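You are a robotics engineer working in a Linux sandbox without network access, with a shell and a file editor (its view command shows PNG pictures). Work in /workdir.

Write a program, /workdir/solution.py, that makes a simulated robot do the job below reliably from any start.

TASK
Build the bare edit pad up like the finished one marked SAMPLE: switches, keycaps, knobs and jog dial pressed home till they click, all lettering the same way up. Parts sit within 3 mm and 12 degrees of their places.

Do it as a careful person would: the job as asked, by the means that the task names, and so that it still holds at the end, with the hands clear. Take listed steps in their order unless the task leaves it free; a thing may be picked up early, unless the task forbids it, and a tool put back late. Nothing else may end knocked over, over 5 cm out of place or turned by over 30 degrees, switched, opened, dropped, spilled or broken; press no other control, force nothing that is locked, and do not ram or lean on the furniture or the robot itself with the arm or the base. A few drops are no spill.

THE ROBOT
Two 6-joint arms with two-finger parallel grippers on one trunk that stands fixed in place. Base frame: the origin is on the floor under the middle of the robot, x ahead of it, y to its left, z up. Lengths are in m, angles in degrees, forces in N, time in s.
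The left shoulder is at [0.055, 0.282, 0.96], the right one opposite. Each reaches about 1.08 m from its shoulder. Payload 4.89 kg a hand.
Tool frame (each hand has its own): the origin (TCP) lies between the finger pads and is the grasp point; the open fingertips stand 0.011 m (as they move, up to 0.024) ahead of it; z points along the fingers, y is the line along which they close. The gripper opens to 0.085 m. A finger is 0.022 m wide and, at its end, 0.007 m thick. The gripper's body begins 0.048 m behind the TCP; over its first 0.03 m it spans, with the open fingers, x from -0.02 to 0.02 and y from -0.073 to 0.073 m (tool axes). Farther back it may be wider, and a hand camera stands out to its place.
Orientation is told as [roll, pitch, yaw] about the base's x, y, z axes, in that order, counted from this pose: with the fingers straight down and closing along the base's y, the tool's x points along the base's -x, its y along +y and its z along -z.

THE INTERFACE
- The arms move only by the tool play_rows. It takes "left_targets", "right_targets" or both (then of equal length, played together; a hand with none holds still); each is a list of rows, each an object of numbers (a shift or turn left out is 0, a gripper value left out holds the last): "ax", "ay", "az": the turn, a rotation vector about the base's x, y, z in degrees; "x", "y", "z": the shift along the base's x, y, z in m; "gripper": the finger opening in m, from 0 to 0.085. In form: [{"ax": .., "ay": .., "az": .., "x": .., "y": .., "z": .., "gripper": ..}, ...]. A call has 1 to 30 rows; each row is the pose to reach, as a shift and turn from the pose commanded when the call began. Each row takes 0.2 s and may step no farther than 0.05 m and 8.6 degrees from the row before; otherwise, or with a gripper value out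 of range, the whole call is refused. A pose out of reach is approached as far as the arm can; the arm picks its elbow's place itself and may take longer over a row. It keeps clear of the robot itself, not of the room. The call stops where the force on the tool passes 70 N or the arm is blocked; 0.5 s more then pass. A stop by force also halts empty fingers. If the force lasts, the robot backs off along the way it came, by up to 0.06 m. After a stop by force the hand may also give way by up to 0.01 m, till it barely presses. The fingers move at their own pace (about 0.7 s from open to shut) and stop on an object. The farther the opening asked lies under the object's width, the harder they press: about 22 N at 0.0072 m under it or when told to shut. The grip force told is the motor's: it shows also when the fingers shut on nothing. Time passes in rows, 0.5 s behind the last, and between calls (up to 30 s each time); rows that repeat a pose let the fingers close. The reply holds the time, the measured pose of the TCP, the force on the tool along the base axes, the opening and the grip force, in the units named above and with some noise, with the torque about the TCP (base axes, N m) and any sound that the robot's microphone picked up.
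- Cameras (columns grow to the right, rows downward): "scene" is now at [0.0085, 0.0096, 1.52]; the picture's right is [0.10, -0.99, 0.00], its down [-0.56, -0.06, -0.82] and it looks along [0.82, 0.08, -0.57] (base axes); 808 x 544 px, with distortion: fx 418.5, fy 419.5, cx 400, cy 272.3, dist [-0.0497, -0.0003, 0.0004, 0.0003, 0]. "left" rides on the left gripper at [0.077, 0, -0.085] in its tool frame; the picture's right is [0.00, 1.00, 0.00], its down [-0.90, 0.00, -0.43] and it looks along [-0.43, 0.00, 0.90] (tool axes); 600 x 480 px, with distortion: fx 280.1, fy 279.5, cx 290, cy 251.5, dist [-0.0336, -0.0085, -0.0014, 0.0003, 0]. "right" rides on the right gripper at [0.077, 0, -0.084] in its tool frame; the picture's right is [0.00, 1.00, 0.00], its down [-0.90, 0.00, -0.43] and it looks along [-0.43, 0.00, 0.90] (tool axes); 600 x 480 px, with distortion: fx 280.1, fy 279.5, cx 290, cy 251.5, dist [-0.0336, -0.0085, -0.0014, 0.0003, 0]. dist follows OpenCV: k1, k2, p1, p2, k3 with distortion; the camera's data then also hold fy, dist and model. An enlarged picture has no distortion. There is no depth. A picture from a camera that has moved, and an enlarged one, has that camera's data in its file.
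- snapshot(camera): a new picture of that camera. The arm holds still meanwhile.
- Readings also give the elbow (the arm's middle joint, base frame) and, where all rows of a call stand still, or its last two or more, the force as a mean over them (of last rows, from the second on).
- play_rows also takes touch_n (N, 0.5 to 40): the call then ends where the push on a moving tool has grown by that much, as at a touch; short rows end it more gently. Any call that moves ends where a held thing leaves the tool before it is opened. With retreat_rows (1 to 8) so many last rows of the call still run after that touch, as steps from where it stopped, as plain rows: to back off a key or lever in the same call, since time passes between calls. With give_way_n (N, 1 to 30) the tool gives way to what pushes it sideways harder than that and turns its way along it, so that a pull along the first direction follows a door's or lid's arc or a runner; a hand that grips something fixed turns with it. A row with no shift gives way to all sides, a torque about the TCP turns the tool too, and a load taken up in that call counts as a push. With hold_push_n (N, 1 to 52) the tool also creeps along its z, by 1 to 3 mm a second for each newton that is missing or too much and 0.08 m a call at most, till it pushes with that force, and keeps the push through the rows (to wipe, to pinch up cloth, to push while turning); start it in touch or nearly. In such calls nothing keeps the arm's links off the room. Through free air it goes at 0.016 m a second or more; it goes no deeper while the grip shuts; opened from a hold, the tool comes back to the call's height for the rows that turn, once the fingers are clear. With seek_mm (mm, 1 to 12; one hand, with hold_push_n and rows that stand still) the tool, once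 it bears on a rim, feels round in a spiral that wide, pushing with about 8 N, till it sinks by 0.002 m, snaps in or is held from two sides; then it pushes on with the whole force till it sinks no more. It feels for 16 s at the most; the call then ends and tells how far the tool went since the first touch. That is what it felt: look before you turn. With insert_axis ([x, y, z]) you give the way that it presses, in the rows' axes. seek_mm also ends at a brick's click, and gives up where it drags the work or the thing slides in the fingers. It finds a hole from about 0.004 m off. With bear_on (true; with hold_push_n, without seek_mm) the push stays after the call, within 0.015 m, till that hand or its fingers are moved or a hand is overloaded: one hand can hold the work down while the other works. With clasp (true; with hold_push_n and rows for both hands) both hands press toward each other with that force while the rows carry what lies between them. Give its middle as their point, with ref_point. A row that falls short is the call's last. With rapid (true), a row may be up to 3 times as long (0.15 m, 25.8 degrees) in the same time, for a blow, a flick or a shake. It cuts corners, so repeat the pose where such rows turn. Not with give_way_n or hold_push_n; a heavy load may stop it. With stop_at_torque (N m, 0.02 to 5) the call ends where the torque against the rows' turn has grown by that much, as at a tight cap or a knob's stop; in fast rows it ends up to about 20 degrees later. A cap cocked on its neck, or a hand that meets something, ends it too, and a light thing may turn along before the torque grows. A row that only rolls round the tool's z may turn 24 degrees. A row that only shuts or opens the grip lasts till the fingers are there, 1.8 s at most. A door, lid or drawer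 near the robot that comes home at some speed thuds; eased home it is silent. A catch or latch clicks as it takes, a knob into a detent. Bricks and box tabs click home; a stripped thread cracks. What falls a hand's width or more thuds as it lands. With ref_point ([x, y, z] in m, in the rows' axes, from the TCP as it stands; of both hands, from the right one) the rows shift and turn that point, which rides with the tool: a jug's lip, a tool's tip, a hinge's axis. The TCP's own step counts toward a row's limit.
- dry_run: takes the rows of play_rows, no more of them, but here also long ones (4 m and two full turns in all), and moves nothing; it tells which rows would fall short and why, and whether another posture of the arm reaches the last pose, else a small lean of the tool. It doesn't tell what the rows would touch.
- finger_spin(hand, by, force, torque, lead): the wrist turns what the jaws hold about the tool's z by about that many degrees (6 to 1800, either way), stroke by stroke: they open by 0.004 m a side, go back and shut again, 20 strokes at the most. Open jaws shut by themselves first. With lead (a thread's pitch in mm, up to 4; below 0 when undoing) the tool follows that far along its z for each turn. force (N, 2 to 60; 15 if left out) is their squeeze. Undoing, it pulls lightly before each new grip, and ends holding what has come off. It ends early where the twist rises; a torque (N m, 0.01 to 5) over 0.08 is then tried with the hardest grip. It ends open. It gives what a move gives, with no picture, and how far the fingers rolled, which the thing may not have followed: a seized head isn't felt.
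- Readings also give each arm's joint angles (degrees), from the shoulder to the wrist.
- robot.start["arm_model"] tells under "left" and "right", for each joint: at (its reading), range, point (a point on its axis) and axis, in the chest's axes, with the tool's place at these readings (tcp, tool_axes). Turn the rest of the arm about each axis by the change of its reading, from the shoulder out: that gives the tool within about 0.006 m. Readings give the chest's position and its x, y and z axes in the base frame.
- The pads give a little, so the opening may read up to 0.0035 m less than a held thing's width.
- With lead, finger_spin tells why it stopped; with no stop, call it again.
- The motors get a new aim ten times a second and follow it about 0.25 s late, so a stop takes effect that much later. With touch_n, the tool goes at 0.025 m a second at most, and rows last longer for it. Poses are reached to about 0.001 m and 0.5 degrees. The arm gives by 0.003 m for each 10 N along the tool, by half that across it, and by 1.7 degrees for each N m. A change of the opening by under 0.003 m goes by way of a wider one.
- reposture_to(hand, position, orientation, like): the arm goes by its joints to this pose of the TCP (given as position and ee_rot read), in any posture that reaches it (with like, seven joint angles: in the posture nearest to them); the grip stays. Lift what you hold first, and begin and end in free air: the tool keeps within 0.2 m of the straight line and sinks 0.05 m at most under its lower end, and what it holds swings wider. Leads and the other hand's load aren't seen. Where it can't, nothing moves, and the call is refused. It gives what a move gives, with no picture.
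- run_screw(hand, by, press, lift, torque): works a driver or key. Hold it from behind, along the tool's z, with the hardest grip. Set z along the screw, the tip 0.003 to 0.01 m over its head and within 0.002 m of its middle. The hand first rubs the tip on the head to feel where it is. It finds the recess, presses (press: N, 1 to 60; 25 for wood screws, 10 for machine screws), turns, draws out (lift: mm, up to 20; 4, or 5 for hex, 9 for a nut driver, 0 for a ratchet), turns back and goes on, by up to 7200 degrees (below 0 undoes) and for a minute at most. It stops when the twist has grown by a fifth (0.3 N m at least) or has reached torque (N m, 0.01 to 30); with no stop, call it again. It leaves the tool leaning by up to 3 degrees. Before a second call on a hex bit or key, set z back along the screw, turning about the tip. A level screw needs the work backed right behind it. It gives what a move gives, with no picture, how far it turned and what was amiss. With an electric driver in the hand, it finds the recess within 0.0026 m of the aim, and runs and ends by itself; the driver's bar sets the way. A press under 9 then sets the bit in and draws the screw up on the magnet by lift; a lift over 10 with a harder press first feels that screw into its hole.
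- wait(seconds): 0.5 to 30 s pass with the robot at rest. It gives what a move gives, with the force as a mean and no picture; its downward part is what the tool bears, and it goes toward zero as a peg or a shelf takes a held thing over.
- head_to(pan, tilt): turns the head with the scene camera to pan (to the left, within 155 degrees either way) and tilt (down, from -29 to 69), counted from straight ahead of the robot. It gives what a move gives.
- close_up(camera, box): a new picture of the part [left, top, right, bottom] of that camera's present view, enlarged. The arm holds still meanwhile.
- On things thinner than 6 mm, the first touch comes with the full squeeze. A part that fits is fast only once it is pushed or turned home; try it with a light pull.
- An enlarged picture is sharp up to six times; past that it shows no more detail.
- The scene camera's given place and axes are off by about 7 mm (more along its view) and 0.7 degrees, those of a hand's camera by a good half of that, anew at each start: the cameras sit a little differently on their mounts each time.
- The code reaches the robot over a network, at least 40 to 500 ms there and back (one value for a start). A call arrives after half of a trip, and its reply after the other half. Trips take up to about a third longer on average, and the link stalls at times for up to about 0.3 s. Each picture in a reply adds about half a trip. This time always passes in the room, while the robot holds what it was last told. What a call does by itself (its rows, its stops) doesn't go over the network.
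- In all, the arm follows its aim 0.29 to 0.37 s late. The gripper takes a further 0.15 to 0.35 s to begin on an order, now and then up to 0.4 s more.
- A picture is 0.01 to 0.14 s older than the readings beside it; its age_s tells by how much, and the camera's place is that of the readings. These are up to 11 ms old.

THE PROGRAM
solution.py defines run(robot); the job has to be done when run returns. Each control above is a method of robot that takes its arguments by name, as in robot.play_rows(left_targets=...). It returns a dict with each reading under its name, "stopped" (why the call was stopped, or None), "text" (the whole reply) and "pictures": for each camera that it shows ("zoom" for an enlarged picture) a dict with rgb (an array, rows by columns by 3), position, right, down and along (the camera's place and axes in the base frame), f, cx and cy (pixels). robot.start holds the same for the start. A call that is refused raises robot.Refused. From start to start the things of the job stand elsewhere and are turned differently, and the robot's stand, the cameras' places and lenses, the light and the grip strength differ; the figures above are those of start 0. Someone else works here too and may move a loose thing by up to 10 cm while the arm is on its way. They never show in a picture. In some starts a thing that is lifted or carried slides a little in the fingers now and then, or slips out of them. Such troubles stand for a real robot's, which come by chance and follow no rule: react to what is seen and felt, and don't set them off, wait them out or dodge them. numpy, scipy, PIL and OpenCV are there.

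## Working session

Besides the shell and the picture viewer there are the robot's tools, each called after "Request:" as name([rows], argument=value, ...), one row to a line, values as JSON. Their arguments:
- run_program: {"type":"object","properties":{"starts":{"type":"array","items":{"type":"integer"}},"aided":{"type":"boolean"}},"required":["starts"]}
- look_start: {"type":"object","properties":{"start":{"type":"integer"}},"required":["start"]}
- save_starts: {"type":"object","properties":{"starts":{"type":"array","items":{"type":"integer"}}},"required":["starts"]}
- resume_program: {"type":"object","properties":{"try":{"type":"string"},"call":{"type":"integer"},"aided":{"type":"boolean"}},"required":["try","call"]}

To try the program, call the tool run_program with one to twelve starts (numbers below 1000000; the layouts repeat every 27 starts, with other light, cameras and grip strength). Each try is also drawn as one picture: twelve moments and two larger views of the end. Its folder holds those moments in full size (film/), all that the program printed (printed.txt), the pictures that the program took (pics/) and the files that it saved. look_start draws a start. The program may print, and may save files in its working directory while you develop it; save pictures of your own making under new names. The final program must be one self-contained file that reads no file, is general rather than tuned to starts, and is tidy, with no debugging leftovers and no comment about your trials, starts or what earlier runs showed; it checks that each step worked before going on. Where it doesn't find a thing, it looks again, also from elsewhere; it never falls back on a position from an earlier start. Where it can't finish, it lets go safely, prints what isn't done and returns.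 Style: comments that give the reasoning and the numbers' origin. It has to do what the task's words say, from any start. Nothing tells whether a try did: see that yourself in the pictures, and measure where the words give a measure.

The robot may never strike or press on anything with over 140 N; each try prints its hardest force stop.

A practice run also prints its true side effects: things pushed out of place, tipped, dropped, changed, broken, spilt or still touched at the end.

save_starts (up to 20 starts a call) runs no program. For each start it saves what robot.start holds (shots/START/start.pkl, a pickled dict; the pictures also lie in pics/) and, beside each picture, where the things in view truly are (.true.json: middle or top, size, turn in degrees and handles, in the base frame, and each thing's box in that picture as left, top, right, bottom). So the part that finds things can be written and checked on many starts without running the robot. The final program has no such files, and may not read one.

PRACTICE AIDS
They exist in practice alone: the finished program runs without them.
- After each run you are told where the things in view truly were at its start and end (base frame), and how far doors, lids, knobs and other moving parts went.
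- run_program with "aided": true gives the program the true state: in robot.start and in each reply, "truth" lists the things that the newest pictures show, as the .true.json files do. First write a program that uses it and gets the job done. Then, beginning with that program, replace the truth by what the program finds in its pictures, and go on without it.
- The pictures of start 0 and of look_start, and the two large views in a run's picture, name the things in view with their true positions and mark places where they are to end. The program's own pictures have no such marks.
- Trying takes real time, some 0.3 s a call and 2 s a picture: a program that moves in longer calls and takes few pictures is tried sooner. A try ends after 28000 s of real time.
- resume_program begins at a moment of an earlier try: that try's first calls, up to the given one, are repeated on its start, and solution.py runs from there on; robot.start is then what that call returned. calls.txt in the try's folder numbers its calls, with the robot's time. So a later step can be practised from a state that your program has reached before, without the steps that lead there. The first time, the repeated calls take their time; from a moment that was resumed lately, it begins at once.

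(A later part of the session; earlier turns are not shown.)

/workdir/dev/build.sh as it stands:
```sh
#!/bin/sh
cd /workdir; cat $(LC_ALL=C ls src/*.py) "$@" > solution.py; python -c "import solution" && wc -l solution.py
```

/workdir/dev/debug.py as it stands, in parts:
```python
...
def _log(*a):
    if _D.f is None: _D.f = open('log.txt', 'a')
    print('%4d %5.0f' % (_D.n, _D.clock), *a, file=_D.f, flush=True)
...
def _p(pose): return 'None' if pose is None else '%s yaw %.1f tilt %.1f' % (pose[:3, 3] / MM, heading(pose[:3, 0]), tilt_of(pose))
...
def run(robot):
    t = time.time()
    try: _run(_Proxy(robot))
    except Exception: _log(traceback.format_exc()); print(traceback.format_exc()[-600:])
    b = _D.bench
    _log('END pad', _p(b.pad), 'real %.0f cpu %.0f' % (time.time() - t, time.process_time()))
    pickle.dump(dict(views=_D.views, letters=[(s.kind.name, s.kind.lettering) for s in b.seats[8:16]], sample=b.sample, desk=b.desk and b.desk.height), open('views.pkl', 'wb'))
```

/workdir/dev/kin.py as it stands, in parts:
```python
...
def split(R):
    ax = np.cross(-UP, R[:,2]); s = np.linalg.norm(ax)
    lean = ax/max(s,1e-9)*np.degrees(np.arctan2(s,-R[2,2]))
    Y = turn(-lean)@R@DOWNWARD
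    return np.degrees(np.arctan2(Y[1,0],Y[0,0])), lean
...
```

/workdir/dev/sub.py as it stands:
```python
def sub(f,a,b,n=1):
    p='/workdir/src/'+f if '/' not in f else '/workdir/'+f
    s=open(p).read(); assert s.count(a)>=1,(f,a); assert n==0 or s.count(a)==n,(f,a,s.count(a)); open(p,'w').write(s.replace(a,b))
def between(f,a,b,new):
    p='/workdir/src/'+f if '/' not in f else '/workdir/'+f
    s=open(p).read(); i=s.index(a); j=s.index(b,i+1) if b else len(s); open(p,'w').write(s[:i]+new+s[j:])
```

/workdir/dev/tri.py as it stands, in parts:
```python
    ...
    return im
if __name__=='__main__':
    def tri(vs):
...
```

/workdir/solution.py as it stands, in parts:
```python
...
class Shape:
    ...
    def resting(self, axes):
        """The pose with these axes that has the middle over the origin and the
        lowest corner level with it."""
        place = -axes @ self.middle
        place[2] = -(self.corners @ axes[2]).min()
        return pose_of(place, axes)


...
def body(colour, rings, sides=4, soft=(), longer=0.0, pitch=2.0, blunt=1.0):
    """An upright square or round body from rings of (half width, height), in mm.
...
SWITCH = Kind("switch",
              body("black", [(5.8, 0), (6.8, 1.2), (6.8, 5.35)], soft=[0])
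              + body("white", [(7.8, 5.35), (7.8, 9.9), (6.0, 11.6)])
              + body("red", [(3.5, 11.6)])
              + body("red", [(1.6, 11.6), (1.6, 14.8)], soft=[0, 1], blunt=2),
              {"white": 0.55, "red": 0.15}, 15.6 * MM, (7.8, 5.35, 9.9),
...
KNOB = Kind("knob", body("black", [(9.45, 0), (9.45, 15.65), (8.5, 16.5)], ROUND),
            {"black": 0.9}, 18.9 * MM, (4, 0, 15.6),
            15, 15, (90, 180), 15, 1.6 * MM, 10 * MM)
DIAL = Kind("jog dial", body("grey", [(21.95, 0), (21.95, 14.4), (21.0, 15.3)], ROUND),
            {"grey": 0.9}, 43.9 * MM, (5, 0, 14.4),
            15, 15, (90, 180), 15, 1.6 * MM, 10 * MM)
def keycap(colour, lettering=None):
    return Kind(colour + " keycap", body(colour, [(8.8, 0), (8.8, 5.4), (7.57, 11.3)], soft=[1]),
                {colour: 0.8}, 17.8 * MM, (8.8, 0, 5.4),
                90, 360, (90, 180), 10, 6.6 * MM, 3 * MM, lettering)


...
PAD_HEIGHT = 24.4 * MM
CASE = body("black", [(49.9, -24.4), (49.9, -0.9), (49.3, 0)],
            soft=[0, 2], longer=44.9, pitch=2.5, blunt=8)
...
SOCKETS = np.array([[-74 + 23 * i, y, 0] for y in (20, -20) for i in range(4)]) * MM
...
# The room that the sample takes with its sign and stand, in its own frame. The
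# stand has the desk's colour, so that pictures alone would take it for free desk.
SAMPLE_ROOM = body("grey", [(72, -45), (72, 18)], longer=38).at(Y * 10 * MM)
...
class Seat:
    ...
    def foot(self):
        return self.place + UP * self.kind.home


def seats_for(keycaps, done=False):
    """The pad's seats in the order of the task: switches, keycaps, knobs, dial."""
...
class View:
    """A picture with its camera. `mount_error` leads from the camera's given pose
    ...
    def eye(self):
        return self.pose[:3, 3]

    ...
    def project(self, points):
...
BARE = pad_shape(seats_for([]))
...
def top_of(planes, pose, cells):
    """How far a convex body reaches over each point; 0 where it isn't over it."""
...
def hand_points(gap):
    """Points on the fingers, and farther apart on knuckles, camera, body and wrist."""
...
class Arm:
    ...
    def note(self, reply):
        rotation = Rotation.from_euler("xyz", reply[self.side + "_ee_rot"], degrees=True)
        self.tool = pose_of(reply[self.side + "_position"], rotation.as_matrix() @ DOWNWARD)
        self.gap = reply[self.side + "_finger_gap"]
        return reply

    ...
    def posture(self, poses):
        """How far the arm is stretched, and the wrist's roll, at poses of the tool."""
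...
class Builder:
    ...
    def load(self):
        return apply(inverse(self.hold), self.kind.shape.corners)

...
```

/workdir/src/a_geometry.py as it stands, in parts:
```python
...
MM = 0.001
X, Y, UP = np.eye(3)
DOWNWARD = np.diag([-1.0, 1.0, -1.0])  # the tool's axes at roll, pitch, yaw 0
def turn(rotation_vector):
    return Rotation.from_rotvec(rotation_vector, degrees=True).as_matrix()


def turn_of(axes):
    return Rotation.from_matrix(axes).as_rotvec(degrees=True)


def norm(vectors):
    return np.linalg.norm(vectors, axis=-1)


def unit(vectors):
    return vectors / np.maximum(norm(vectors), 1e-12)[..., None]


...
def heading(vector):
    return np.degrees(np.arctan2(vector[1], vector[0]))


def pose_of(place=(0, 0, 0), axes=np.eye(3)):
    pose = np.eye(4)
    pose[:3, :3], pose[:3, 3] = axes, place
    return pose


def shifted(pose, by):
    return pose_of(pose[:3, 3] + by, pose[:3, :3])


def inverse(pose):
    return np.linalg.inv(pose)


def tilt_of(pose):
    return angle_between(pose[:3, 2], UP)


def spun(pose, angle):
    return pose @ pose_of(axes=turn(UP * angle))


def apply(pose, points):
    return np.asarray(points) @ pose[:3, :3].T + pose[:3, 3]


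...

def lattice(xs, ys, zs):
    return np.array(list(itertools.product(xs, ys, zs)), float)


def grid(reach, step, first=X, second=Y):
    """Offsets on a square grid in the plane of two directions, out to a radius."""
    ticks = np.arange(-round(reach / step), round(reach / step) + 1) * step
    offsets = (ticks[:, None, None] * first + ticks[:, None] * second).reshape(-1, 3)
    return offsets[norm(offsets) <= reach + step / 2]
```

```bash
cd /workdir && python - <<'EOF'
exec(open('/workdir/dev/sub.py').read())
sub('a_geometry.py','''def lattice(xs, ys, zs):
    return np.array(list(itertools.product(xs, ys, zs)), float)''','''def lattice(*axes):
    return np.array(list(itertools.product(*axes)), float)''')
EOF
wc -l src/*; head -5 runs/010_start54/log.txt
cat > dev/mock.py <<'EOF'
"""Kinematic stand-in for the robot, to catch logic errors offline."""
import sys,os,pickle,json,glob,time
os.chdir('/workdir'); exec(compile(open('solution.py').read(),'solution.py','exec'))
RGB=dict(red=(175,25,22),orange=(215,100,18),yellow=(190,145,20),green=(50,115,50),blue=(45,80,140),purple=(110,55,125),white=(215,190,160),black=(28,26,25),grey=(125,115,105),pad=(72,72,72),wood=(178,132,78),tray=(85,52,35))
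def faces_of(h):
    H=ConvexHull(h); out=[]
    for e in np.unique(H.equations.round(5),axis=0):
        p=h[abs(h@e[:3]+e[3])<2e-5]; c=p.mean(0); a=unit(p[0]-c); b=np.cross(e[:3],a)
        out.append((e[:3],p[np.argsort(np.arctan2((p-c)@b,(p-c)@a))]))
    return out
class Thing:
    def __init__(s,name,shape,cols,pose,kind=None,word=None):
        s.name,s.shape,s.pose,s.kind,s.word=name,shape,pose,kind,word; s.bodies=[(faces_of(h),RGB[c],h.mean(0)) for h,c in zip(shape.hulls,cols)]; s.on=None; s.cols=cols
CAPS=list(zip('blue orange purple white red green black yellow'.split(),'UNDO MARK SOLO SAVE REC PLAY STOP LOOP'.split()))
def part(i,pose):
    if i<8: return Thing('switch',SWITCH.shape,['black','white','red'],pose,SWITCH)
    if i<16: k=keycap(CAPS[i-8][0]); return Thing(k.name,k.shape,[CAPS[i-8][0]],pose,k,CAPS[i-8][1])
    return Thing('knob',KNOB.shape,['black'],pose,KNOB) if i<18 else Thing('dial',DIAL.shape,['grey'],pose,DIAL)
SEATS=seats_for([keycap(c) for c,_ in CAPS])
class Mock:
    class Refused(Exception): pass
    def __init__(s,seed,trouble):
        s.rng=r=np.random.default_rng(seed); s.trouble=trouble; st=pickle.load(open('shots/0/start.pkl','rb')); s.start=st; s.clock=0
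        s.tool={k:pose_of(st[k+'_position'],DOWNWARD) for k in('left','right')}; s.gap=dict(left=.085,right=.085); s.held={}
        s.lens={k:View(st['pictures'][k]) for k in('left','right','scene')}; s.mount={k:inverse(s.tool[k])@s.lens[k].given for k in s.tool}
        s.err={k:pose_of(r.normal(0,.003,3),turn(r.normal(0,.3,3))) for k in s.lens}; s.headpose=s.lens['scene'].given
        P=np.array([r.uniform(.795,.895),r.uniform(0,.2),.78]); s.edge=P[0]-.16
        s.pad=Thing('pad',BARE,['pad']+['grey']*6,pose_of(P+UP*PAD_HEIGHT,turn(UP*(-90 if seed%5 else r.uniform(-180,180)))))
        S=pose_of(P+[r.uniform(-.04,.07),r.uniform(-.29,-.225),.069],turn(UP*(-90+r.uniform(-8,8)))@turn(X*62))
        box=lambda c,hx,hy,h,at:Thing(c,body('grey',[(hy,0),(hy,h)],longer=hx-hy),[c],pose_of(P+at))
        s.things=[s.pad,Thing('sample',CASE,['pad'],S),box('tray',36,75,12,[-.05,.2,0]),box('yellow',40,60,35,[.21,.2,0]),box('pad',90,75,50,[.25,.38,0]),box('black',90,90,60,[.08,-.58,0])]
        fixed=list(s.things); s.things+=[part(i,S@pose_of(x.foot)) for i,x in enumerate(SEATS)]; s.parts=[]
        for i in range(19):
            t=part(i,np.eye(4))
            while True:
                p=P+[r.uniform(-.14,.12),r.uniform(-.44,.05) if 8<=i<16 else r.uniform(-.1,.42),0]
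                if all(norm(p-o.pose[:3,3])>.016+(t.kind.width+o.kind.width)/2 for o in s.parts) and not (p[1]<P[1]-.1 and p[0]>S[0,3]-.06) and not any((top_of(o.shape.planes[0],o.pose,p+grid(.02+t.kind.width/2,.005))>0).any() for o in fixed): break
            t.pose=shifted(t.shape.resting(turn(UP*r.uniform(0,360))@turn(Y*(r.choice(t.kind.tipped) if r.random()<trouble else 0))),p); s.parts.append(t)
        s.things+=s.parts; s.kin={k:Arm(s,k) for k in s.tool}
    def reply(s,stopped=None,text='',**k):
        d=dict(stopped=stopped,text=text,clock=s.clock,**k)
        for a in s.tool: d.update({a+'_position':s.tool[a][:3,3].copy(),a+'_ee_rot':Rotation.from_matrix(s.tool[a][:3,:3]@DOWNWARD).as_euler('xyz',degrees=True),a+'_finger_gap':s.gap[a],a+'_force':[0,0,0]})
        return d
    def wait(s,seconds): s.clock+=seconds; return s.reply()
    def head_to(s,pan,tilt): s.headpose=pose_of([.0085,.0096,1.52],turn(UP*pan)@turn(Y*tilt)@np.array([[0,0,1],[-1,0,0],[0,-1,0.]])); return s.reply()
    def snapshot(s,camera): return dict(stopped=None,text='',pictures={camera:s.render(camera,[0,0,*s.lens[camera].size])})
    def close_up(s,camera,box): return dict(stopped=None,text='',pictures=dict(zoom=s.render(camera,box)))
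    def render(s,cam,box):
        L=s.lens[cam]; k=L.size[0]/(box[2]-box[0]); G=s.headpose if cam=='scene' else s.tool[cam]@s.mount[cam]
        im=np.full(L.rgb.shape,25,np.uint8); pic=dict(rgb=im[:8,:8],position=G[:3,3],right=G[:3,0],down=G[:3,1],along=G[:3,2],f=L.focal[0]*k,cx=(L.centre[0]-box[0])*k,cy=(L.centre[1]-box[1])*k)
        v=View(pic,s.err[cam]); im=cv2.resize(im,None,fx=3,fy=3)
        def poly(p,c):
            if ((p-v.eye)@v.pose[:3,2]).min()>.01: cv2.fillConvexPoly(im,((v.project(p)*3+1)*16).round().astype(np.int32),tuple(map(float,c)),cv2.LINE_8,4)
        sq=np.array([[-1,-1,0],[1,-1,0],[1,1,0],[-1,1,0.]])
        for c in lattice(s.edge+.05+np.arange(6)*.1,np.arange(-8,10)*.1,[.78]): poly(c+sq*.0502,RGB['wood'])
        for t in sorted(s.things,key=lambda t:(t.kind is not None,t.word is not None and (t.on is not None or t not in s.parts),-norm(apply(t.pose,t.shape.middle)-v.eye))):
            e=apply(inverse(t.pose),v.eye); order=range(len(t.bodies))
            for j in order if e[2]>.005 else order[::-1]:
                for n,p in t.bodies[j][0]:
                    if n@(e-p[0])>0: poly(apply(t.pose,p),np.array(t.bodies[j][1])*(.75+.28*(t.pose[:3,:3]@n)@[-.3,.3,.9]))
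                if t.name=='switch' and j==1 and e[2]>.0116: poly(apply(t.pose,sq*.0035+UP*.0116),RGB['red'])
                if t.name=='pad' and j==0:
                    for c in SOCKETS: poly(apply(t.pose,c+sq*.0082),(170,160,150)); poly(apply(t.pose,c+sq*.0075),(12,12,12))
            if t.word and e[2]>.012 and (t.pose[:3,3]-v.eye)@v.pose[:3,2]>.03:
                w=cv2.getTextSize(t.word,0,2,6)[0][0]; T=np.zeros((56,w),np.uint8); cv2.putText(T,t.word,(0,49),0,2,255,7)
                H=cv2.getPerspectiveTransform(np.float32([[0,56],[w,56],[w,0],[0,0]]),np.float32(v.project(apply(t.pose,sq*[.006,.0021,0]+UP*.0113))*3+1))
                im[cv2.warpPerspective(T,H,im.shape[1::-1],flags=cv2.INTER_NEAREST)>127]=(30,30,30) if t.cols[0] in('orange','yellow','white') else RGB['white']
        im=cv2.GaussianBlur(cv2.resize(im,tuple(L.size),interpolation=cv2.INTER_AREA),(0,0),.8)
        pic['rgb']=np.uint8((im+s.rng.normal(0,1.5,im.shape)).clip(0,255)); return pic
    def land(s,t,tilt=None):
        R=t.pose[:3,:3]; now=tilt_of(t.pose); tilt=min((0,*t.kind.tipped),key=lambda a:abs(a-now)) if tilt is None else tilt
        ax=unit(np.cross(UP,R[:,2])) if 3<now<177 else R[:,1]; c=apply(t.pose,t.shape.middle); c[2]=.78
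        R=turn(ax*tilt)@turn(-unit(np.cross(UP,R[:,2]))*now)@R
        t.pose=shifted(t.shape.resting(R),c+UP*max(top_of(o.shape.planes[0],o.pose,c) for o in s.things[:3:2]))
    def play_rows(s,left_targets=None,right_targets=None,**kw):
        a='left' if left_targets else 'right'; rows=left_targets or right_targets; T0=s.tool[a]; text=''; assert len(rows)<=30; s.clock+=.7
        if len(rows)>8 and s.rng.random()<s.trouble/3:
            t=s.pad if s.rng.random()<.3 else s.rng.choice(s.parts)
            if t.on is None and a not in s.held:
                t.pose=shifted(spun(t.pose,s.rng.uniform(-15,15)),s.rng.uniform(-.025,.025,3)*[1,1,0]); _log('MOCK moved',t.name)
                for o in s.parts:
                    if o.on is not None: o.pose=s.pad.pose@o.on
        for r in rows:
            T=pose_of(T0[:3,3]+[r.get(k,0) for k in 'xyz'],turn([r.get('a'+k,0) for k in 'xyz'])@T0[:3,:3]); s.clock+=.2
            if norm((T-s.tool[a])[:3,3])>.05 or norm(turn_of(T[:3,:3]@s.tool[a][:3,:3].T))>8.6: raise s.Refused('step')
            st,ro=s.kin[a].posture(T)
            if st>.817 or abs(ro)>175: return s.reply('short %.3f %.0f'%(st,ro))
            s.tool[a]=T
            pts=apply(T,np.vstack(hand_points(s.gap[a])))
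            if pts[:,2].min()<.779: _log('MOCK hits desk')
            for o in s.things:
                if norm(o.pose[:3,3]-T[:3,3])<.25 and o is not s.held.get(a,[0])[0] and kw.get('touch_n',0)<10:
                    q=apply(inverse(o.pose),pts); d=min((q@p[:,:3].T+p[:,3]).max(1).min() for p in o.shape.planes)
                    if d<-.0005: _log('MOCK hits',o.name,'%.1f'%(d/MM))
            if a in s.held:
                t,G=s.held[a]; t.pose=T@G
                if kw.get('touch_n',0)>=10:
                    for x in SEATS:
                        q=inverse(s.pad.pose)@t.pose
                        if x.kind.name==t.kind.name and norm((q[:3,3]-x.foot)[:2])<.001 and q[2,3]<x.foot[2]:
                            q[:3,3]=x.foot; t.on=q; t.pose=s.pad.pose@q; s.tool[a]=t.pose@inverse(G); return s.reply('touch','heard: snap')
                if not kw and t.on is None and t.pose[2,3]>.8 and s.rng.random()<s.trouble/40:
                    del s.held[a]; s.gap[a]=0; s.land(t,s.rng.choice([0,*t.kind.tipped])); _log('MOCK drop',t.name,_p(t.pose)); return s.reply('left the tool')
            if 'gripper' in r:
                g=r['gripper']
                if a in s.held:
                    if g>s.gap[a]:
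                        t=s.held.pop(a)[0]; s.gap[a]=g
                        if t.on is None: s.land(t)
                else:
                    for t in s.parts:
                        c=apply(inverse(T)@t.pose,t.shape.middle)
                        if t.on is None and g<t.kind.width<s.gap[a] and abs(c[0])<.013 and abs(c[1])<.004 and 0<c[2]<.028: s.held[a]=(t,inverse(T)@t.pose); g=t.kind.width
                    s.gap[a]=g
        return s.reply(None,text)
if __name__=='__main__':
    seed=int(sys.argv[1]); m=Mock(seed,float(sys.argv[2])); d=f'/tmp/mock{seed}'; os.makedirs(d,exist_ok=True); os.chdir(d); open('log.txt','w')
    run(m); print('mock',seed,'seated',sum(t.on is not None for t in m.parts),'cap yaws',[round(heading(t.on[:3,0])) for t in m.parts[8:16] if t.on is not None],'clock',round(m.clock))
EOF
dev/build.sh dev/debug.py; export OMP_NUM_THREADS=1 OPENBLAS_NUM_THREADS=1; time timeout 500 python dev/mock.py 1 0 | tail; head -40 /tmp/mock1/log.txt | cut -c1-170
```

```text
   90 src/a_geometry.py
  101 src/b_shapes.py
   86 src/bb_kit.py
   96 src/c_view.py
  122 src/d_fit.py
  103 src/e_pad.py
  100 src/f_sample.py
   79 src/g_parts.py
  120 src/h_desk.py
  195 src/i_arm.py
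  163 src/j_plan.py
  434 src/k_job.py
 1689 total
  11    10 sample [824.9 -70.8 845.3] yaw -87.8 tilt 62.1 ['blu', 'ora', 'pur', 'whi', 'red', 'gre', 'bla', 'yel']
  17    15 survey
  17    15 Traceback (most recent call last):
  File "solution.py", line 1758, in run
    try: _run(_Proxy(robot))
1762 solution.py
switch: the pad has moved; trying again
black keycap: it is no longer where it was; trying again
black keycap: it is no longer where it was; trying again
black keycap: it is no longer where it was; trying again
black keycap: it is no longer where it was; trying again
black keycap: it is no longer where it was; trying again
black keycap: it is no longer where it was; trying again
The pad is built up.
mock 1 seated 19 cap yaws [0, 0, 0, 0, 0, 0, 0, 0] clock 682
  12     5 sample [ 855.3 -221.1  845.5] yaw -90.1 tilt 61.9 ['blu', 'ora', 'pur', 'whi', 'red', 'gre', 'bla', 'yel']
  18     5 survey
  30    22 mount 4 [1.1 2.5 1. ] [-0.4  0.3  0.1] [815.4  52.5 804.4] yaw -90.0 tilt 0.0 miss 0.48
  31    22 mount 1 [-1.5  1.2 -1.2] [ 0.3 -0.  -0.1] [815.4  52.5 804.4] yaw -90.0 tilt 0.0 miss 0.11
  44    43 mount 4 [-1.6  1.7  1.1] [0.1 0.  0.2] [815.3  52.5 804.4] yaw -90.0 tilt 0.0 miss 0.03
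  52    47 survey
  60    55   locate switch [56, 60] 1.07 [927.8 220.5 787.4] off [ 0.   0.  -0.6]
  60    55   fit switch q 0.90 [927.5 220.8 780. ] yaw 41.9 tilt 0.0 ['0.86 1.00', '0.87 1.00'] cpu 0.2
  60    55   grasp switch cost 0.2 left seat slant 0 lean 0 stretch 0.785 roll 46 clash 0.0 cpu 0.0
  64    62     settle [0. 0. 0.] -> [0. 0. 0.] 0 rot [-0. -0. -0.]
  65    63     settle [0. 0. 0.] -> [0. 0. 0.] 0 rot [-0.  0. -0.]
  67    65   picked switch gap 15.6
  70    67     pad 70 True 0.79 moved [-0.3  0.1  0. ] 0.11 cpu 0.1
  73    69     held switch 73 0.71 xy [ 0. -0.  0.] 0.71 free [ 1.1  0.1 -1.7] 0.1 0.75
  73    69     pad 73 True 0.76 moved [0. 0. 0.] 0.19 cpu 0.1
  74    70     settle [0. 0. 0.] -> [0. 0. 0.] 0 rot [-0. -0. -0.]
  75    71    ! play_rows touch ['heard: snap']
  75    71   press switch True end [ 0.7 -0.2  0. ] [0, 0, 0]
  77    73 SEAT 0 switch True
  85    81   locate switch [81, 85] 0.34 [902.3 256.5 832.4] off [-19.5  -3.   44.4]
  85    81   fit switch q 0.26 [891.5 261.4 835.5] yaw -166.8 tilt 115.0 ['0.14 0.03', '0.55 0.10'] cpu 2.9
  93    84   locate switch [89, 93] 1.07 [876.8 271.5 787.4] off [ 0.   0.  -0.6]
  93    84   fit switch q 0.90 [877.2 271.2 780. ] yaw 60.3 tilt 0.0 ['0.83 1.00', '0.88 1.00'] cpu 0.1
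  93    84   grasp switch cost 0.1 left seat slant 0 lean 0 stretch 0.726 roll -29 clash 0.0 cpu 0.0
  97    91     settle [0. 0. 0.] -> [0. 0. 0.] 0 rot [ 0.  0. -0.]
  98    92     settle [0. 0. 0.] -> [0. 0. 0.] 0 rot [ 0.  0. -0.]
 100    94   picked switch gap 15.6
 103    97     pad 103 True 0.78 moved [ 0.3 -0.   0. ] -0.34 cpu 0.5
 106    99     held switch 106 0.69 xy [-0. -0.  0.] 0.69 free [ 1.2 -0.  -2. ] -0.1 0.74
 106    99     pad 106 True 0.84 moved [ 0. -0.  0.] 0.05 cpu 0.2
 107   100     settle [0. 0. 0.] -> [0. 0. 0.] 0 rot [-0. -0. -0.]
 108   101    ! play_rows touch ['heard: snap']
 108   101   press switch True end [-0.  0.  0.] [0, 0, 0]
 110   103 SEAT 1 switch True
 118   107   locate switch [114, 118] 0.96 [888.8 306.  787.4] off [ 0.   3.  -0.6]
 118   107   fit switch q 0.84 [888.5 307.8 780. ] yaw 13.3 tilt 0.0 ['0.90 0.51', '0.85 0.99'] cpu 0.2
 118   107   grasp switch cost 0.1 left seat slant 0 lean 0 stretch 0.731 roll 12 clash 0.0 cpu 0.0
 122   112     settle [0. 0. 0.] -> [0. 0. 0.] 0 rot [-0. -0.  0.]
 123   113     settle [0. 0. 0.] -> [0. 0. 0.] 0 rot [-0. -0.  0.]
 125   115   picked switch gap 15.6
real	1m33.585s
user	1m34.260s
sys	0m3.594s
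```

Request:
run_program(starts=[54,55,58,59])

```text
start 54: the program ran to its end; ended at 2189 s after 1491 calls; force stops 0; side effects: red patch plug was pushed out of place; red patch plug was pushed out of place; picture: runs/011_start54/film.png
truly, at the start (base frame, m): bare edit pad middle [0.795, 0.15, 0.798], turned -90.0 degrees; key switch middle [0.829, 0.489, 0.787], turned -5.0 degrees; rec keycap middle [0.679, 0.133, 0.786], turned 155.0 degrees; key switch middle [0.835, 0.379, 0.787], turned 89.0 degrees; play keycap middle [0.693, -0.094, 0.786], turned 108.0 degrees; key switch middle [0.699, 0.108, 0.787], turned 127.0 degrees; stop keycap middle [0.762, -0.159, 0.786], turned 39.0 degrees; key switch middle [0.684, 0.231, 0.787], turned -164.0 degrees; loop keycap middle [0.706, -0.017, 0.786], turned -3.0 degrees; key switch middle [0.865, 0.505, 0.787], turned -91.0 degrees; undo keycap middle [0.897, 0.077, 0.786], turned -148.0 degrees; key switch middle [0.834, 0.44, 0.787], turned -120.0 degrees; mark keycap middle [0.882, 0.121, 0.786], turned -71.0 degrees; key switch middle [0.698, 0.038, 0.787], turned -173.0 degrees; solo keycap middle [0.669, -0.046, 0.786], turned 162.0 degrees; key switch middle [0.68, 0.176, 0.787], turned 45.0 degrees
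truly, at the end (base frame, m): bare edit pad middle [0.795, 0.15, 0.798], turned -90.0 degrees; key switch middle [0.774, 0.178, 0.807], turned 0.0 degrees; rec keycap middle [0.774, 0.224, 0.817], turned -90.0 degrees; play keycap middle [0.693, -0.094, 0.786], turned 108.0 degrees; key switch middle [0.774, 0.201, 0.807], turned 91.0 degrees; stop keycap middle [0.746, -0.104, 0.786], turned 63.0 degrees; loop keycap middle [0.775, 0.155, 0.817], turned -90.0 degrees; key switch middle [0.775, 0.155, 0.807], turned 91.0 degrees; undo keycap middle [0.814, 0.224, 0.817], turned -89.0 degrees; mark keycap middle [0.814, 0.201, 0.817], turned -90.0 degrees; solo keycap middle [0.814, 0.178, 0.817], turned -89.0 degrees; save keycap middle [0.815, 0.155, 0.817], turned -90.0 degrees; small pad knob middle [0.824, 0.076, 0.814], turned 109.0 degrees; small pad knob middle [0.832, 0.382, 0.789], turned 0.0 degrees; jog dial middle [0.778, 0.095, 0.814], turned -105.0 degrees; switch block middle [0.745, 0.355, 0.787], turned -90.0 degrees
truly, parts that move: synth power switch turns from -14 (shut) to 14 (open) degrees: 14 at the start, 14 to 14 on the way, 14 at the end; c two piano key turns from 0 (shut) to 3 (open) degrees: -0 at the start, -0 to -0 on the way, -0 at the end; tape play key slides from 0 (shut) to 3 (open) mm: -0 at the start, -0 to -0 on the way, -0 at the end; monitor volume knob turns from -140 (shut) to 140 (open) degrees: 20 at the start, 20 to 20 on the way, 20 at the end; a two piano key turns from 0 (shut) to 3 (open) degrees: -0 at the start, -0 to -0 on the way, -0 at the end; g two piano key turns from 0 (shut) to 3 (open) degrees: -0 at the start, -0 to -0 on the way, -0 at the end; tape forward key slides from 0 (shut) to 3 (open) mm: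 -0 at the start, -0 to -0 on the way, -0 at the end
switch: it didn't go home; trying again
switch: it met something over its place; trying again
switch: it met something over its place; trying again
switch: it met something over its place; trying again
switch: it met something over its place; trying again
switch: it met something over its place; trying again
switch: it met something over its place; trying again
switch: it met something over its place; trying again
black keycap: it is out of reach; trying again
black keycap: it is out of reach; trying again
knob: the fingers met something; trying again
knob: the fingers met something; trying again
knob: it is no longer where it was; trying again
knob: the fingers met something; trying again
switch: it isn't held properly; trying again
Stopped: it isn't held properly
Not done: switch, green keycap, black keycap, knob

start 55: the program ran to its end; ended at 2771 s after 2259 calls; force stops 0; side effects: red patch plug was pushed out of place; red patch plug is still touched; picture: runs/011_start55/film.png
truly, at the start (base frame, m): bare edit pad middle [0.795, 0.1, 0.798], turned -90.0 degrees; key switch middle [0.71, 0.091, 0.787], turned -81.0 degrees; rec keycap middle [0.688, 0.2, 0.786], turned -13.0 degrees; key switch middle [0.715, 0.143, 0.787], turned 170.0 degrees; play keycap middle [0.717, -0.074, 0.786], turned -14.0 degrees; key switch middle [0.692, 0.259, 0.787], turned 11.0 degrees; stop keycap middle [0.771, -0.058, 0.786], turned 27.0 degrees; key switch middle [0.678, 0.391, 0.787], turned 29.0 degrees; loop keycap middle [0.69, -0.03, 0.786], turned -77.0 degrees; key switch middle [0.661, 0.097, 0.787], turned -129.0 degrees; undo keycap middle [0.751, -0.247, 0.786], turned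 97.0 degrees; key switch middle [0.874, 0.17, 0.787], turned -152.0 degrees; mark keycap middle [0.716, 0.011, 0.786], turned 123.0 degrees; key switch middle [0.865, 0.351, 0.787], turned 93.0 degrees; solo keycap middle [0.693, 0.048, 0.786], turned -91.0 degrees; key switch middle [0.746, 0.469, 0.787], turned -166.0 degrees
truly, at the end (base frame, m): bare edit pad middle [0.794, 0.1, 0.798], turned -90.0 degrees; key switch middle [0.814, 0.152, 0.807], turned 0.0 degrees; rec keycap middle [0.774, 0.174, 0.817], turned -89.0 degrees; play keycap middle [0.774, 0.151, 0.817], turned -89.0 degrees; stop keycap middle [0.771, -0.058, 0.786], turned 27.0 degrees; loop keycap middle [0.774, 0.105, 0.817], turned -90.0 degrees; key switch middle [0.814, 0.106, 0.807], turned 0.0 degrees; undo keycap middle [0.814, 0.175, 0.817], turned -90.0 degrees; key switch middle [0.774, 0.128, 0.807], turned -90.0 degrees; mark keycap middle [0.716, 0.011, 0.786], turned 123.0 degrees; key switch middle [0.814, 0.129, 0.807], turned 90.0 degrees; solo keycap middle [0.693, 0.048, 0.786], turned -91.0 degrees; save keycap middle [0.901, 0.141, 0.786], turned -16.0 degrees; small pad knob middle [0.823, 0.065, 0.814], turned -91.0 degrees; small pad knob middle [0.824, 0.027, 0.814], turned 168.0 degrees; jog dial middle [0.778, 0.045, 0.814], turned -97.0 degrees
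switch: it didn't go home; trying again
switch: it met something over its place; trying again
switch: it met something over its place; trying again
switch: it met something over its place; trying again
switch: it met something over its place; trying again
switch: it met something over its place; trying again
switch: it met something over its place; trying again
switch: it met something over its place; trying again
switch: it didn't go home; trying again
switch: it met something over its place; trying again
switch: it met something over its place; trying again
switch: it met something over its place; trying again
switch: it met something over its place; trying again
switch: it met something over its place; trying again
switch: it met something over its place; trying again
switch: it met something over its place; trying again
switch: it didn't go home; trying again
switch: it met something over its place; trying again
switch: it met something over its place; trying again
switch: it met something over its place; trying again
switch: it met something over its place; trying again
switch: it met something over its place; trying again
switch: it met something over its place; trying again
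switch: it met something over its place; trying again
black keycap: it is no longer where it was; trying again
knob: the fingers met something; trying again
switch: it isn't held properly; trying again
Stopped: it isn't held properly
Not done: switch, switch, switch, orange keycap, purple keycap, white keycap, black keycap

start 58: the program ran to its end; ended at 1403 s after 1166 calls; force stops 0; side effects: pad knob1 is still touched; picture: runs/011_start58/film.png
truly, at the start (base frame, m): bare edit pad middle [0.845, 0.05, 0.798], turned -90.0 degrees; key switch middle [0.763, 0.009, 0.787], turned 78.0 degrees; rec keycap middle [0.935, 0.017, 0.786], turned 0.0 degrees; key switch middle [0.928, 0.126, 0.787], turned 33.0 degrees; play keycap middle [0.925, -0.027, 0.786], turned -137.0 degrees; key switch middle [0.718, 0.065, 0.787], turned 32.0 degrees; stop keycap middle [0.795, -0.27, 0.786], turned 174.0 degrees; key switch middle [0.937, 0.417, 0.787], turned -150.0 degrees; loop keycap middle [0.924, 0.181, 0.786], turned 33.0 degrees; key switch middle [0.769, 0.147, 0.787], turned 138.0 degrees; undo keycap middle [0.936, -0.372, 0.786], turned -16.0 degrees; key switch middle [0.828, 0.398, 0.787], turned 88.0 degrees; mark keycap middle [0.766, 0.068, 0.786], turned 133.0 degrees; key switch middle [0.892, 0.247, 0.787], turned -105.0 degrees; solo keycap middle [0.738, 0.119, 0.786], turned 75.0 degrees; key switch middle [0.769, -0.065, 0.787], turned 168.0 degrees
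truly, at the end (base frame, m): bare edit pad middle [0.843, 0.051, 0.798], turned -89.0 degrees; key switch middle [0.862, 0.125, 0.807], turned 91.0 degrees; rec keycap middle [0.822, 0.125, 0.817], turned -89.0 degrees; key switch middle [0.823, 0.079, 0.807], turned 1.0 degrees; play keycap middle [0.823, 0.102, 0.817], turned -89.0 degrees; key switch middle [0.823, 0.056, 0.807], turned 1.0 degrees; stop keycap middle [0.795, -0.27, 0.786], turned 174.0 degrees; loop keycap middle [0.823, 0.056, 0.817], turned -89.0 degrees; key switch middle [0.863, 0.102, 0.807], turned -179.0 degrees; undo keycap middle [0.936, -0.372, 0.786], turned -16.0 degrees; key switch middle [0.822, 0.125, 0.807], turned 91.0 degrees; mark keycap middle [0.766, 0.068, 0.786], turned 133.0 degrees; key switch middle [0.863, 0.079, 0.807], turned -89.0 degrees; solo keycap middle [0.863, 0.079, 0.817], turned -89.0 degrees; key switch middle [0.863, 0.056, 0.807], turned 91.0 degrees; save keycap middle [0.863, 0.056, 0.817], turned -89.0 degrees
switch: it didn't go home; trying again
switch: the arm didn't arrive: stopped in row 9 (left hand): the held thing left the tool; the commanded pose is now the measured one; trying again
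switch: it met something over its place; trying again
switch: it met something over its place; trying again
switch: it met something over its place; trying again
switch: it met something over its place; trying again
switch: it met something over its place; trying again
switch: it met something over its place; trying again
blue keycap: it is out of reach; trying again
blue keycap: it is out of reach; trying again
blue keycap: it is out of reach; trying again
blue keycap: it is out of reach; trying again
blue keycap: it is out of reach; trying again
blue keycap: it is out of reach; trying again
blue keycap: it is out of reach; trying again
blue keycap: it is out of reach; trying again
black keycap: the fingers met something; trying again
black keycap: the fingers met something; trying again
black keycap: the fingers met something; trying again
black keycap: it isn't held properly; trying again
knob: it isn't held properly; trying again
Stopped: it isn't held properly
Not done: switch, blue keycap, orange keycap, black keycap, knob, jog dial

start 59: the program ran to its end; ended at 1699 s after 1062 calls; force stops 0; side effects: none; picture: runs/011_start59/film.png
truly, at the start (base frame, m): bare edit pad middle [0.845, 0.1, 0.798], turned -90.0 degrees; key switch middle [0.76, 0.196, 0.787], turned -84.0 degrees; rec keycap middle [0.807, -0.075, 0.786], turned -166.0 degrees; key switch middle [0.756, 0.062, 0.787], turned -38.0 degrees; play keycap middle [0.79, -0.21, 0.786], turned 146.0 degrees; key switch middle [0.917, 0.297, 0.787], turned 14.0 degrees; stop keycap middle [0.75, 0.019, 0.786], turned -132.0 degrees; key switch middle [0.947, -0.008, 0.787], turned 142.0 degrees; loop keycap middle [0.767, -0.033, 0.786], turned -138.0 degrees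; key switch middle [0.842, 0.404, 0.787], turned 63.0 degrees; undo keycap middle [0.743, -0.215, 0.786], turned -173.0 degrees; key switch middle [0.885, 0.294, 0.787], turned 176.0 degrees; mark keycap middle [0.957, 0.118, 0.786], turned 162.0 degrees; key switch middle [0.735, 0.416, 0.787], turned 173.0 degrees; solo keycap middle [0.716, -0.024, 0.786], turned 30.0 degrees; key switch middle [0.905, 0.238, 0.787], turned -19.0 degrees
truly, at the end (base frame, m): bare edit pad middle [0.845, 0.1, 0.798], turned -90.0 degrees; rec keycap middle [0.825, 0.174, 0.817], turned -90.0 degrees; key switch middle [0.865, 0.151, 0.807], turned -90.0 degrees; play keycap middle [0.825, 0.151, 0.817], turned -90.0 degrees; stop keycap middle [0.825, 0.128, 0.817], turned -90.0 degrees; key switch middle [0.865, 0.128, 0.807], turned 90.0 degrees; loop keycap middle [0.825, 0.105, 0.817], turned -90.0 degrees; key switch middle [0.825, 0.128, 0.807], turned 0.0 degrees; undo keycap middle [0.865, 0.174, 0.817], turned -90.0 degrees; key switch middle [0.825, 0.105, 0.807], turned 90.0 degrees; mark keycap middle [0.865, 0.151, 0.817], turned -90.0 degrees; key switch middle [0.865, 0.105, 0.807], turned 90.0 degrees; solo keycap middle [0.865, 0.128, 0.817], turned -90.0 degrees; save keycap middle [0.865, 0.105, 0.817], turned -90.0 degrees; small pad knob middle [0.874, 0.026, 0.814], turned -100.0 degrees; small pad knob middle [0.874, 0.064, 0.814], turned 124.0 degrees
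switch: it is no longer where it was; trying again
black keycap: the fingers met something; trying again
black keycap: it is out of reach; trying again
yellow keycap: it isn't held properly; trying again
The pad is built up.
```

```bash
cd /workdir; grep -h END runs/011*/log.txt; grep -h mount runs/011*/log.txt | grep -v "mount 1"; grep -h " press " runs/011_start5[45]/log.txt | cut -c1-100
```

```text
1491  2189 END pad [794.9 149.6 804.3] yaw -89.4 tilt 0.0 real 1564 cpu 123
2259  2771 END pad [794.2 100.4 803.7] yaw -89.8 tilt 0.0 real 2197 cpu 228
1166  1403 END pad [843.4  50.5 804.3] yaw -89.0 tilt 0.0 real 1062 cpu 84
1062  1698 END pad [844.9 100.  804.9] yaw -90.1 tilt 0.0 real 1165 cpu 66
  29    46 mount 4 [-2.8 -0.8  1.3] [-0.3  0.6  0. ] [795.1 149.7 804.3] yaw -90.1 tilt 0.0 miss 0.98
  43    76 mount 4 [-1.4 -2.5  6.7] [-0.1 -0.3  0.7] [794.8 149.6 804.3] yaw -90.4 tilt 0.0 miss 0.07
  29    36 mount 4 [-3.2 -0.  -6.7] [-0.3 -0.6 -0.1] [795.1  99.8 803.7] yaw -89.9 tilt 0.0 miss 0.11
  43    61 mount 4 [-1.7 -2.2  4.3] [0.1 0.4 0.6] [794.9  99.9 803.7] yaw -90.3 tilt 0.0 miss 0.43
  30    33 mount 4 [-2.6 -1.9  1.9] [-0.2 -0.2 -0.2] [845.1  49.8 804.3] yaw -89.9 tilt 0.0 miss 0.16
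  44    59 mount 4 [-1.7  1.9  1.9] [-0.1 -0.3 -0.1] [845.   49.9 804.3] yaw -89.9 tilt 0.0 miss 0.13
  30    48 mount 4 [-2.1  2.  -5.7] [-0.2  0.1  0.2] [844.8 100.  804.9] yaw -90.2 tilt 0.0 miss 0.23
  44    83 mount 4 [-2.4 -0.4 -7.1] [-0.1  0.4 -0.4] [844.9  99.8 804.9] yaw -89.8 tilt 0.0 miss 0.14
  84   130   press switch True end [-0.1  0.3  0.2] [0.0, 0.6, 1.9]
 118   174   press switch True end [-0.1  0.4  0.1] [0.1, -0.1, 0.9]
 154   224   press switch True end [-0.5 -0.7  0.1] [-0.3, -0.2, -0.5]
 195   281   press switch True end [ 0.3 -0.   0.4] [-0.8, 1.2, 0.9]
 228   328   press switch True end [0.1 0.4 0.3] [1.5, -1.0, 0.8]
 269   380   press switch False end [ 0.3 -0.2  0.5] [0.3, 1.1, 1.8]
 274   387   press switch False end [-0.7 -0.2  0.6] [-0.1, 1.2, 0.8]
 280   396   press switch False end [1.  0.3 0.6] [-0.7, -0.3, 1.1]
 286   404   press switch False end [-0.2 -0.6  0.6] [-0.9, -0.6, 0.9]
 292   412   press switch False end [-0.2 -0.6  4.7] [0.0, -0.5, 3.0]
 552   773   press switch True end [-0.4  0.2  0.3] [0.4, 0.4, 1.6]
 592   827   press switch True end [0.1 0.5 0.2] [-0.7, 0.5, 0.1]
 629   883   press blue keycap True end [-0.8  0.3  1.9] [0.1, -0.6, 0.8]
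 665   933   press orange keycap True end [-0.1 -0.1  0. ] [-0.2, 0.9, 1.8]
 696   977   press purple keycap True end [-0.3  0.1 -0.3] [0.6, 0.4, 1.0]
 761  1074   press white keycap True end [-0.2  0.3 -0.2] [-0.6, 0.1, 1.3]
 796  1123   press red keycap True end [-0.2  0.5  0.4] [-0.2, 1.0, 0.0]
1004  1438   press yellow keycap True end [0.5 0.3 0.3] [0.3, -0.5, 0.8]
1217  1767   press knob True end [0.4 0.7 0. ] [0.2, -0.8, 0.8]
1271  1851   press jog dial False end [0.  0.4 9.1] [-2.2, -0.3, 0.3]
1277  1859   press jog dial False end [ 0.4  0.8 10.1] [-0.4, 0.0, 0.1]
1280  1863   press jog dial False end [-0.2  0.2 10. ] [-0.4, 0.1, 1.5]
1286  1872   press jog dial True end [ 0.  -0.8  0.2] [-3.3, -0.4, 0.7]
  86   108   press switch True end [ 0.   0.4 -0.2] [0.8, 0.6, 1.2]
 123   149   press switch False end [-0.5 -0.2  0.5] [0.7, 1.3, 0.5]
 128   155   press switch False end [-1.7  0.3  0.4] [0.9, -0.6, -0.2]
 132   161   press switch False end [0.5 0.2 0.4] [-0.5, 0.5, 1.4]
 135   165   press switch False end [-0.3 -1.   0.4] [0.5, 0.1, 0.2]
 141   172   press switch False end [-0.1  0.7  0.4] [-1.0, 1.9, 1.1]
 396   471   press switch False end [ 0.2 -0.1  0.7] [-1.6, 0.2, 3.3]
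 402   478   press switch False end [-0.4  0.4  0.6] [-2.8, 0.9, 2.9]
 408   485   press switch False end [0.4 0.1 0.9] [0.9, 0.8, 2.3]
 414   492   press switch False end [-0.1 -0.3  0.8] [0.8, -1.5, 3.9]
 418   497   press switch False end [-0.1  0.9  0.2] [0.5, 1.0, 2.0]
 672   782   press switch False end [ 0.1 -0.2  1.2] [0.0, -0.5, 2.2]
 678   789   press switch False end [-0.8 -0.1  1.1] [-0.4, 1.1, 2.6]
 681   793   press switch False end [ 1.1 -0.6  0.7] [0.3, 0.8, 0.9]
 687   800   press switch False end [-0.1 -1.2  1.3] [0.4, 0.3, 2.9]
 693   807   press switch False end [0.1 0.7 1.3] [-1.6, 0.5, 2.4]
 945  1089   press switch True end [0.2 0.2 0.2] [0.9, -0.2, 1.0]
 984  1138   press switch True end [ 0.1 -0.2  0.4] [-0.2, -0.6, 0.3]
1028  1189   press switch True end [-0.1 -0.1  0.1] [-0.6, -0.4, 1.9]
1095  1265   press switch True end [0.3 0.1 0.1] [-1.3, 3.7, 1.4]
1159  1350   press blue keycap True end [ 0.  -0.2 -0.1] [-0.7, 0.5, -0.2]
1193  1390   press red keycap True end [ 0.2  0.6 -0.4] [-0.3, 0.3, 0.3]
1226  1430   press green keycap True end [ 0.1 -0.2 -0.2] [-0.1, -1.2, 0.9]
1451  1712   press yellow keycap True end [-0.  -0.1 -0.3] [0.5, -0.6, 0.6]
1488  1753   press knob True end [-0.3  0.   0. ] [-1.0, 0.6, -0.2]
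1570  1857   press knob True end [0.1 0.  0. ] [0.6, -0.2, -0.3]
1607  1898   press jog dial True end [0.  0.1 0.2] [-0.1, 0.7, 0.7]
```

```bash
cd /workdir; grep -h " ! " runs/011*/log.txt | sed 's/.*\[/[/' | sort | uniq -c; awk '$1>=255 && $1<=275' runs/011_start54/log.txt | cut -c1-260; echo; awk '$1>=1255 && $1<=1272' runs/011_start54/log.txt | cut -c1-160
```

```text
     64 ['heard: snap']
      3 []
 255   361     settle [-0.6  0.4  1. ] -> [ 0.4 -0.5 -1.4] 4 rot [-0.   0.2  0.3]
 257   364   picked switch gap 15.7
 260   367     pad 260 True 0.78 moved [-0.8  0.4  0. ] -0.35 cpu 0.2
 263   372     held switch 263 0.71 xy [-0.1 -0.3  0. ] 0.77 free [ 1.3 -0.4 -1.7] 0.6 0.80
 263   372     pad 263 True 0.78 moved [ 0.3 -0.1  0. ] 0.08 cpu 0.1
 268   378     settle [ 0.8 -0.1 -0.4] -> [-0.3 -0.2  0.3] 4 rot [ 0.2  0.3 -0.2]
 269   380   press switch False end [ 0.3 -0.2  0.5] [0.3, 1.1, 1.8]
 273   385     settle [-1.  -0.2 -0.7] -> [ 0.1  0.  -0.4] 3 rot [ 0.2  0.3 -0.1]
 274   387   press switch False end [-0.7 -0.2  0.6] [-0.1, 1.2, 0.8]

1257  1830     settle [-0.8 -0.5  0.1] -> [ 0.3 -0.4 -0. ] 4 rot [ 0.1 -0.4  0.2]
1259  1833   picked jog dial gap 44.2
1262  1838     pad 1262 True 0.77 moved [-0.  -0.2  0. ] 0.22 cpu 0.6
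1265  1843     held jog dial 1265 0.71 xy [ 0.2 -0.3 -0. ] 0.95 free [ 0.3 -0.3 -0.1] 0.1 0.95
1265  1843     pad 1265 True 0.77 moved [0.4 0.2 0. ] 0.29 cpu 0.4
1270  1849     settle [-0.4  0.9 -1.4] -> [ 0.7 -0.3  0. ] 4 rot [-0.2 -0.3 -0.1]
1271  1851   press jog dial False end [0.  0.4 9.1] [-2.2, -0.3, 0.3]
```

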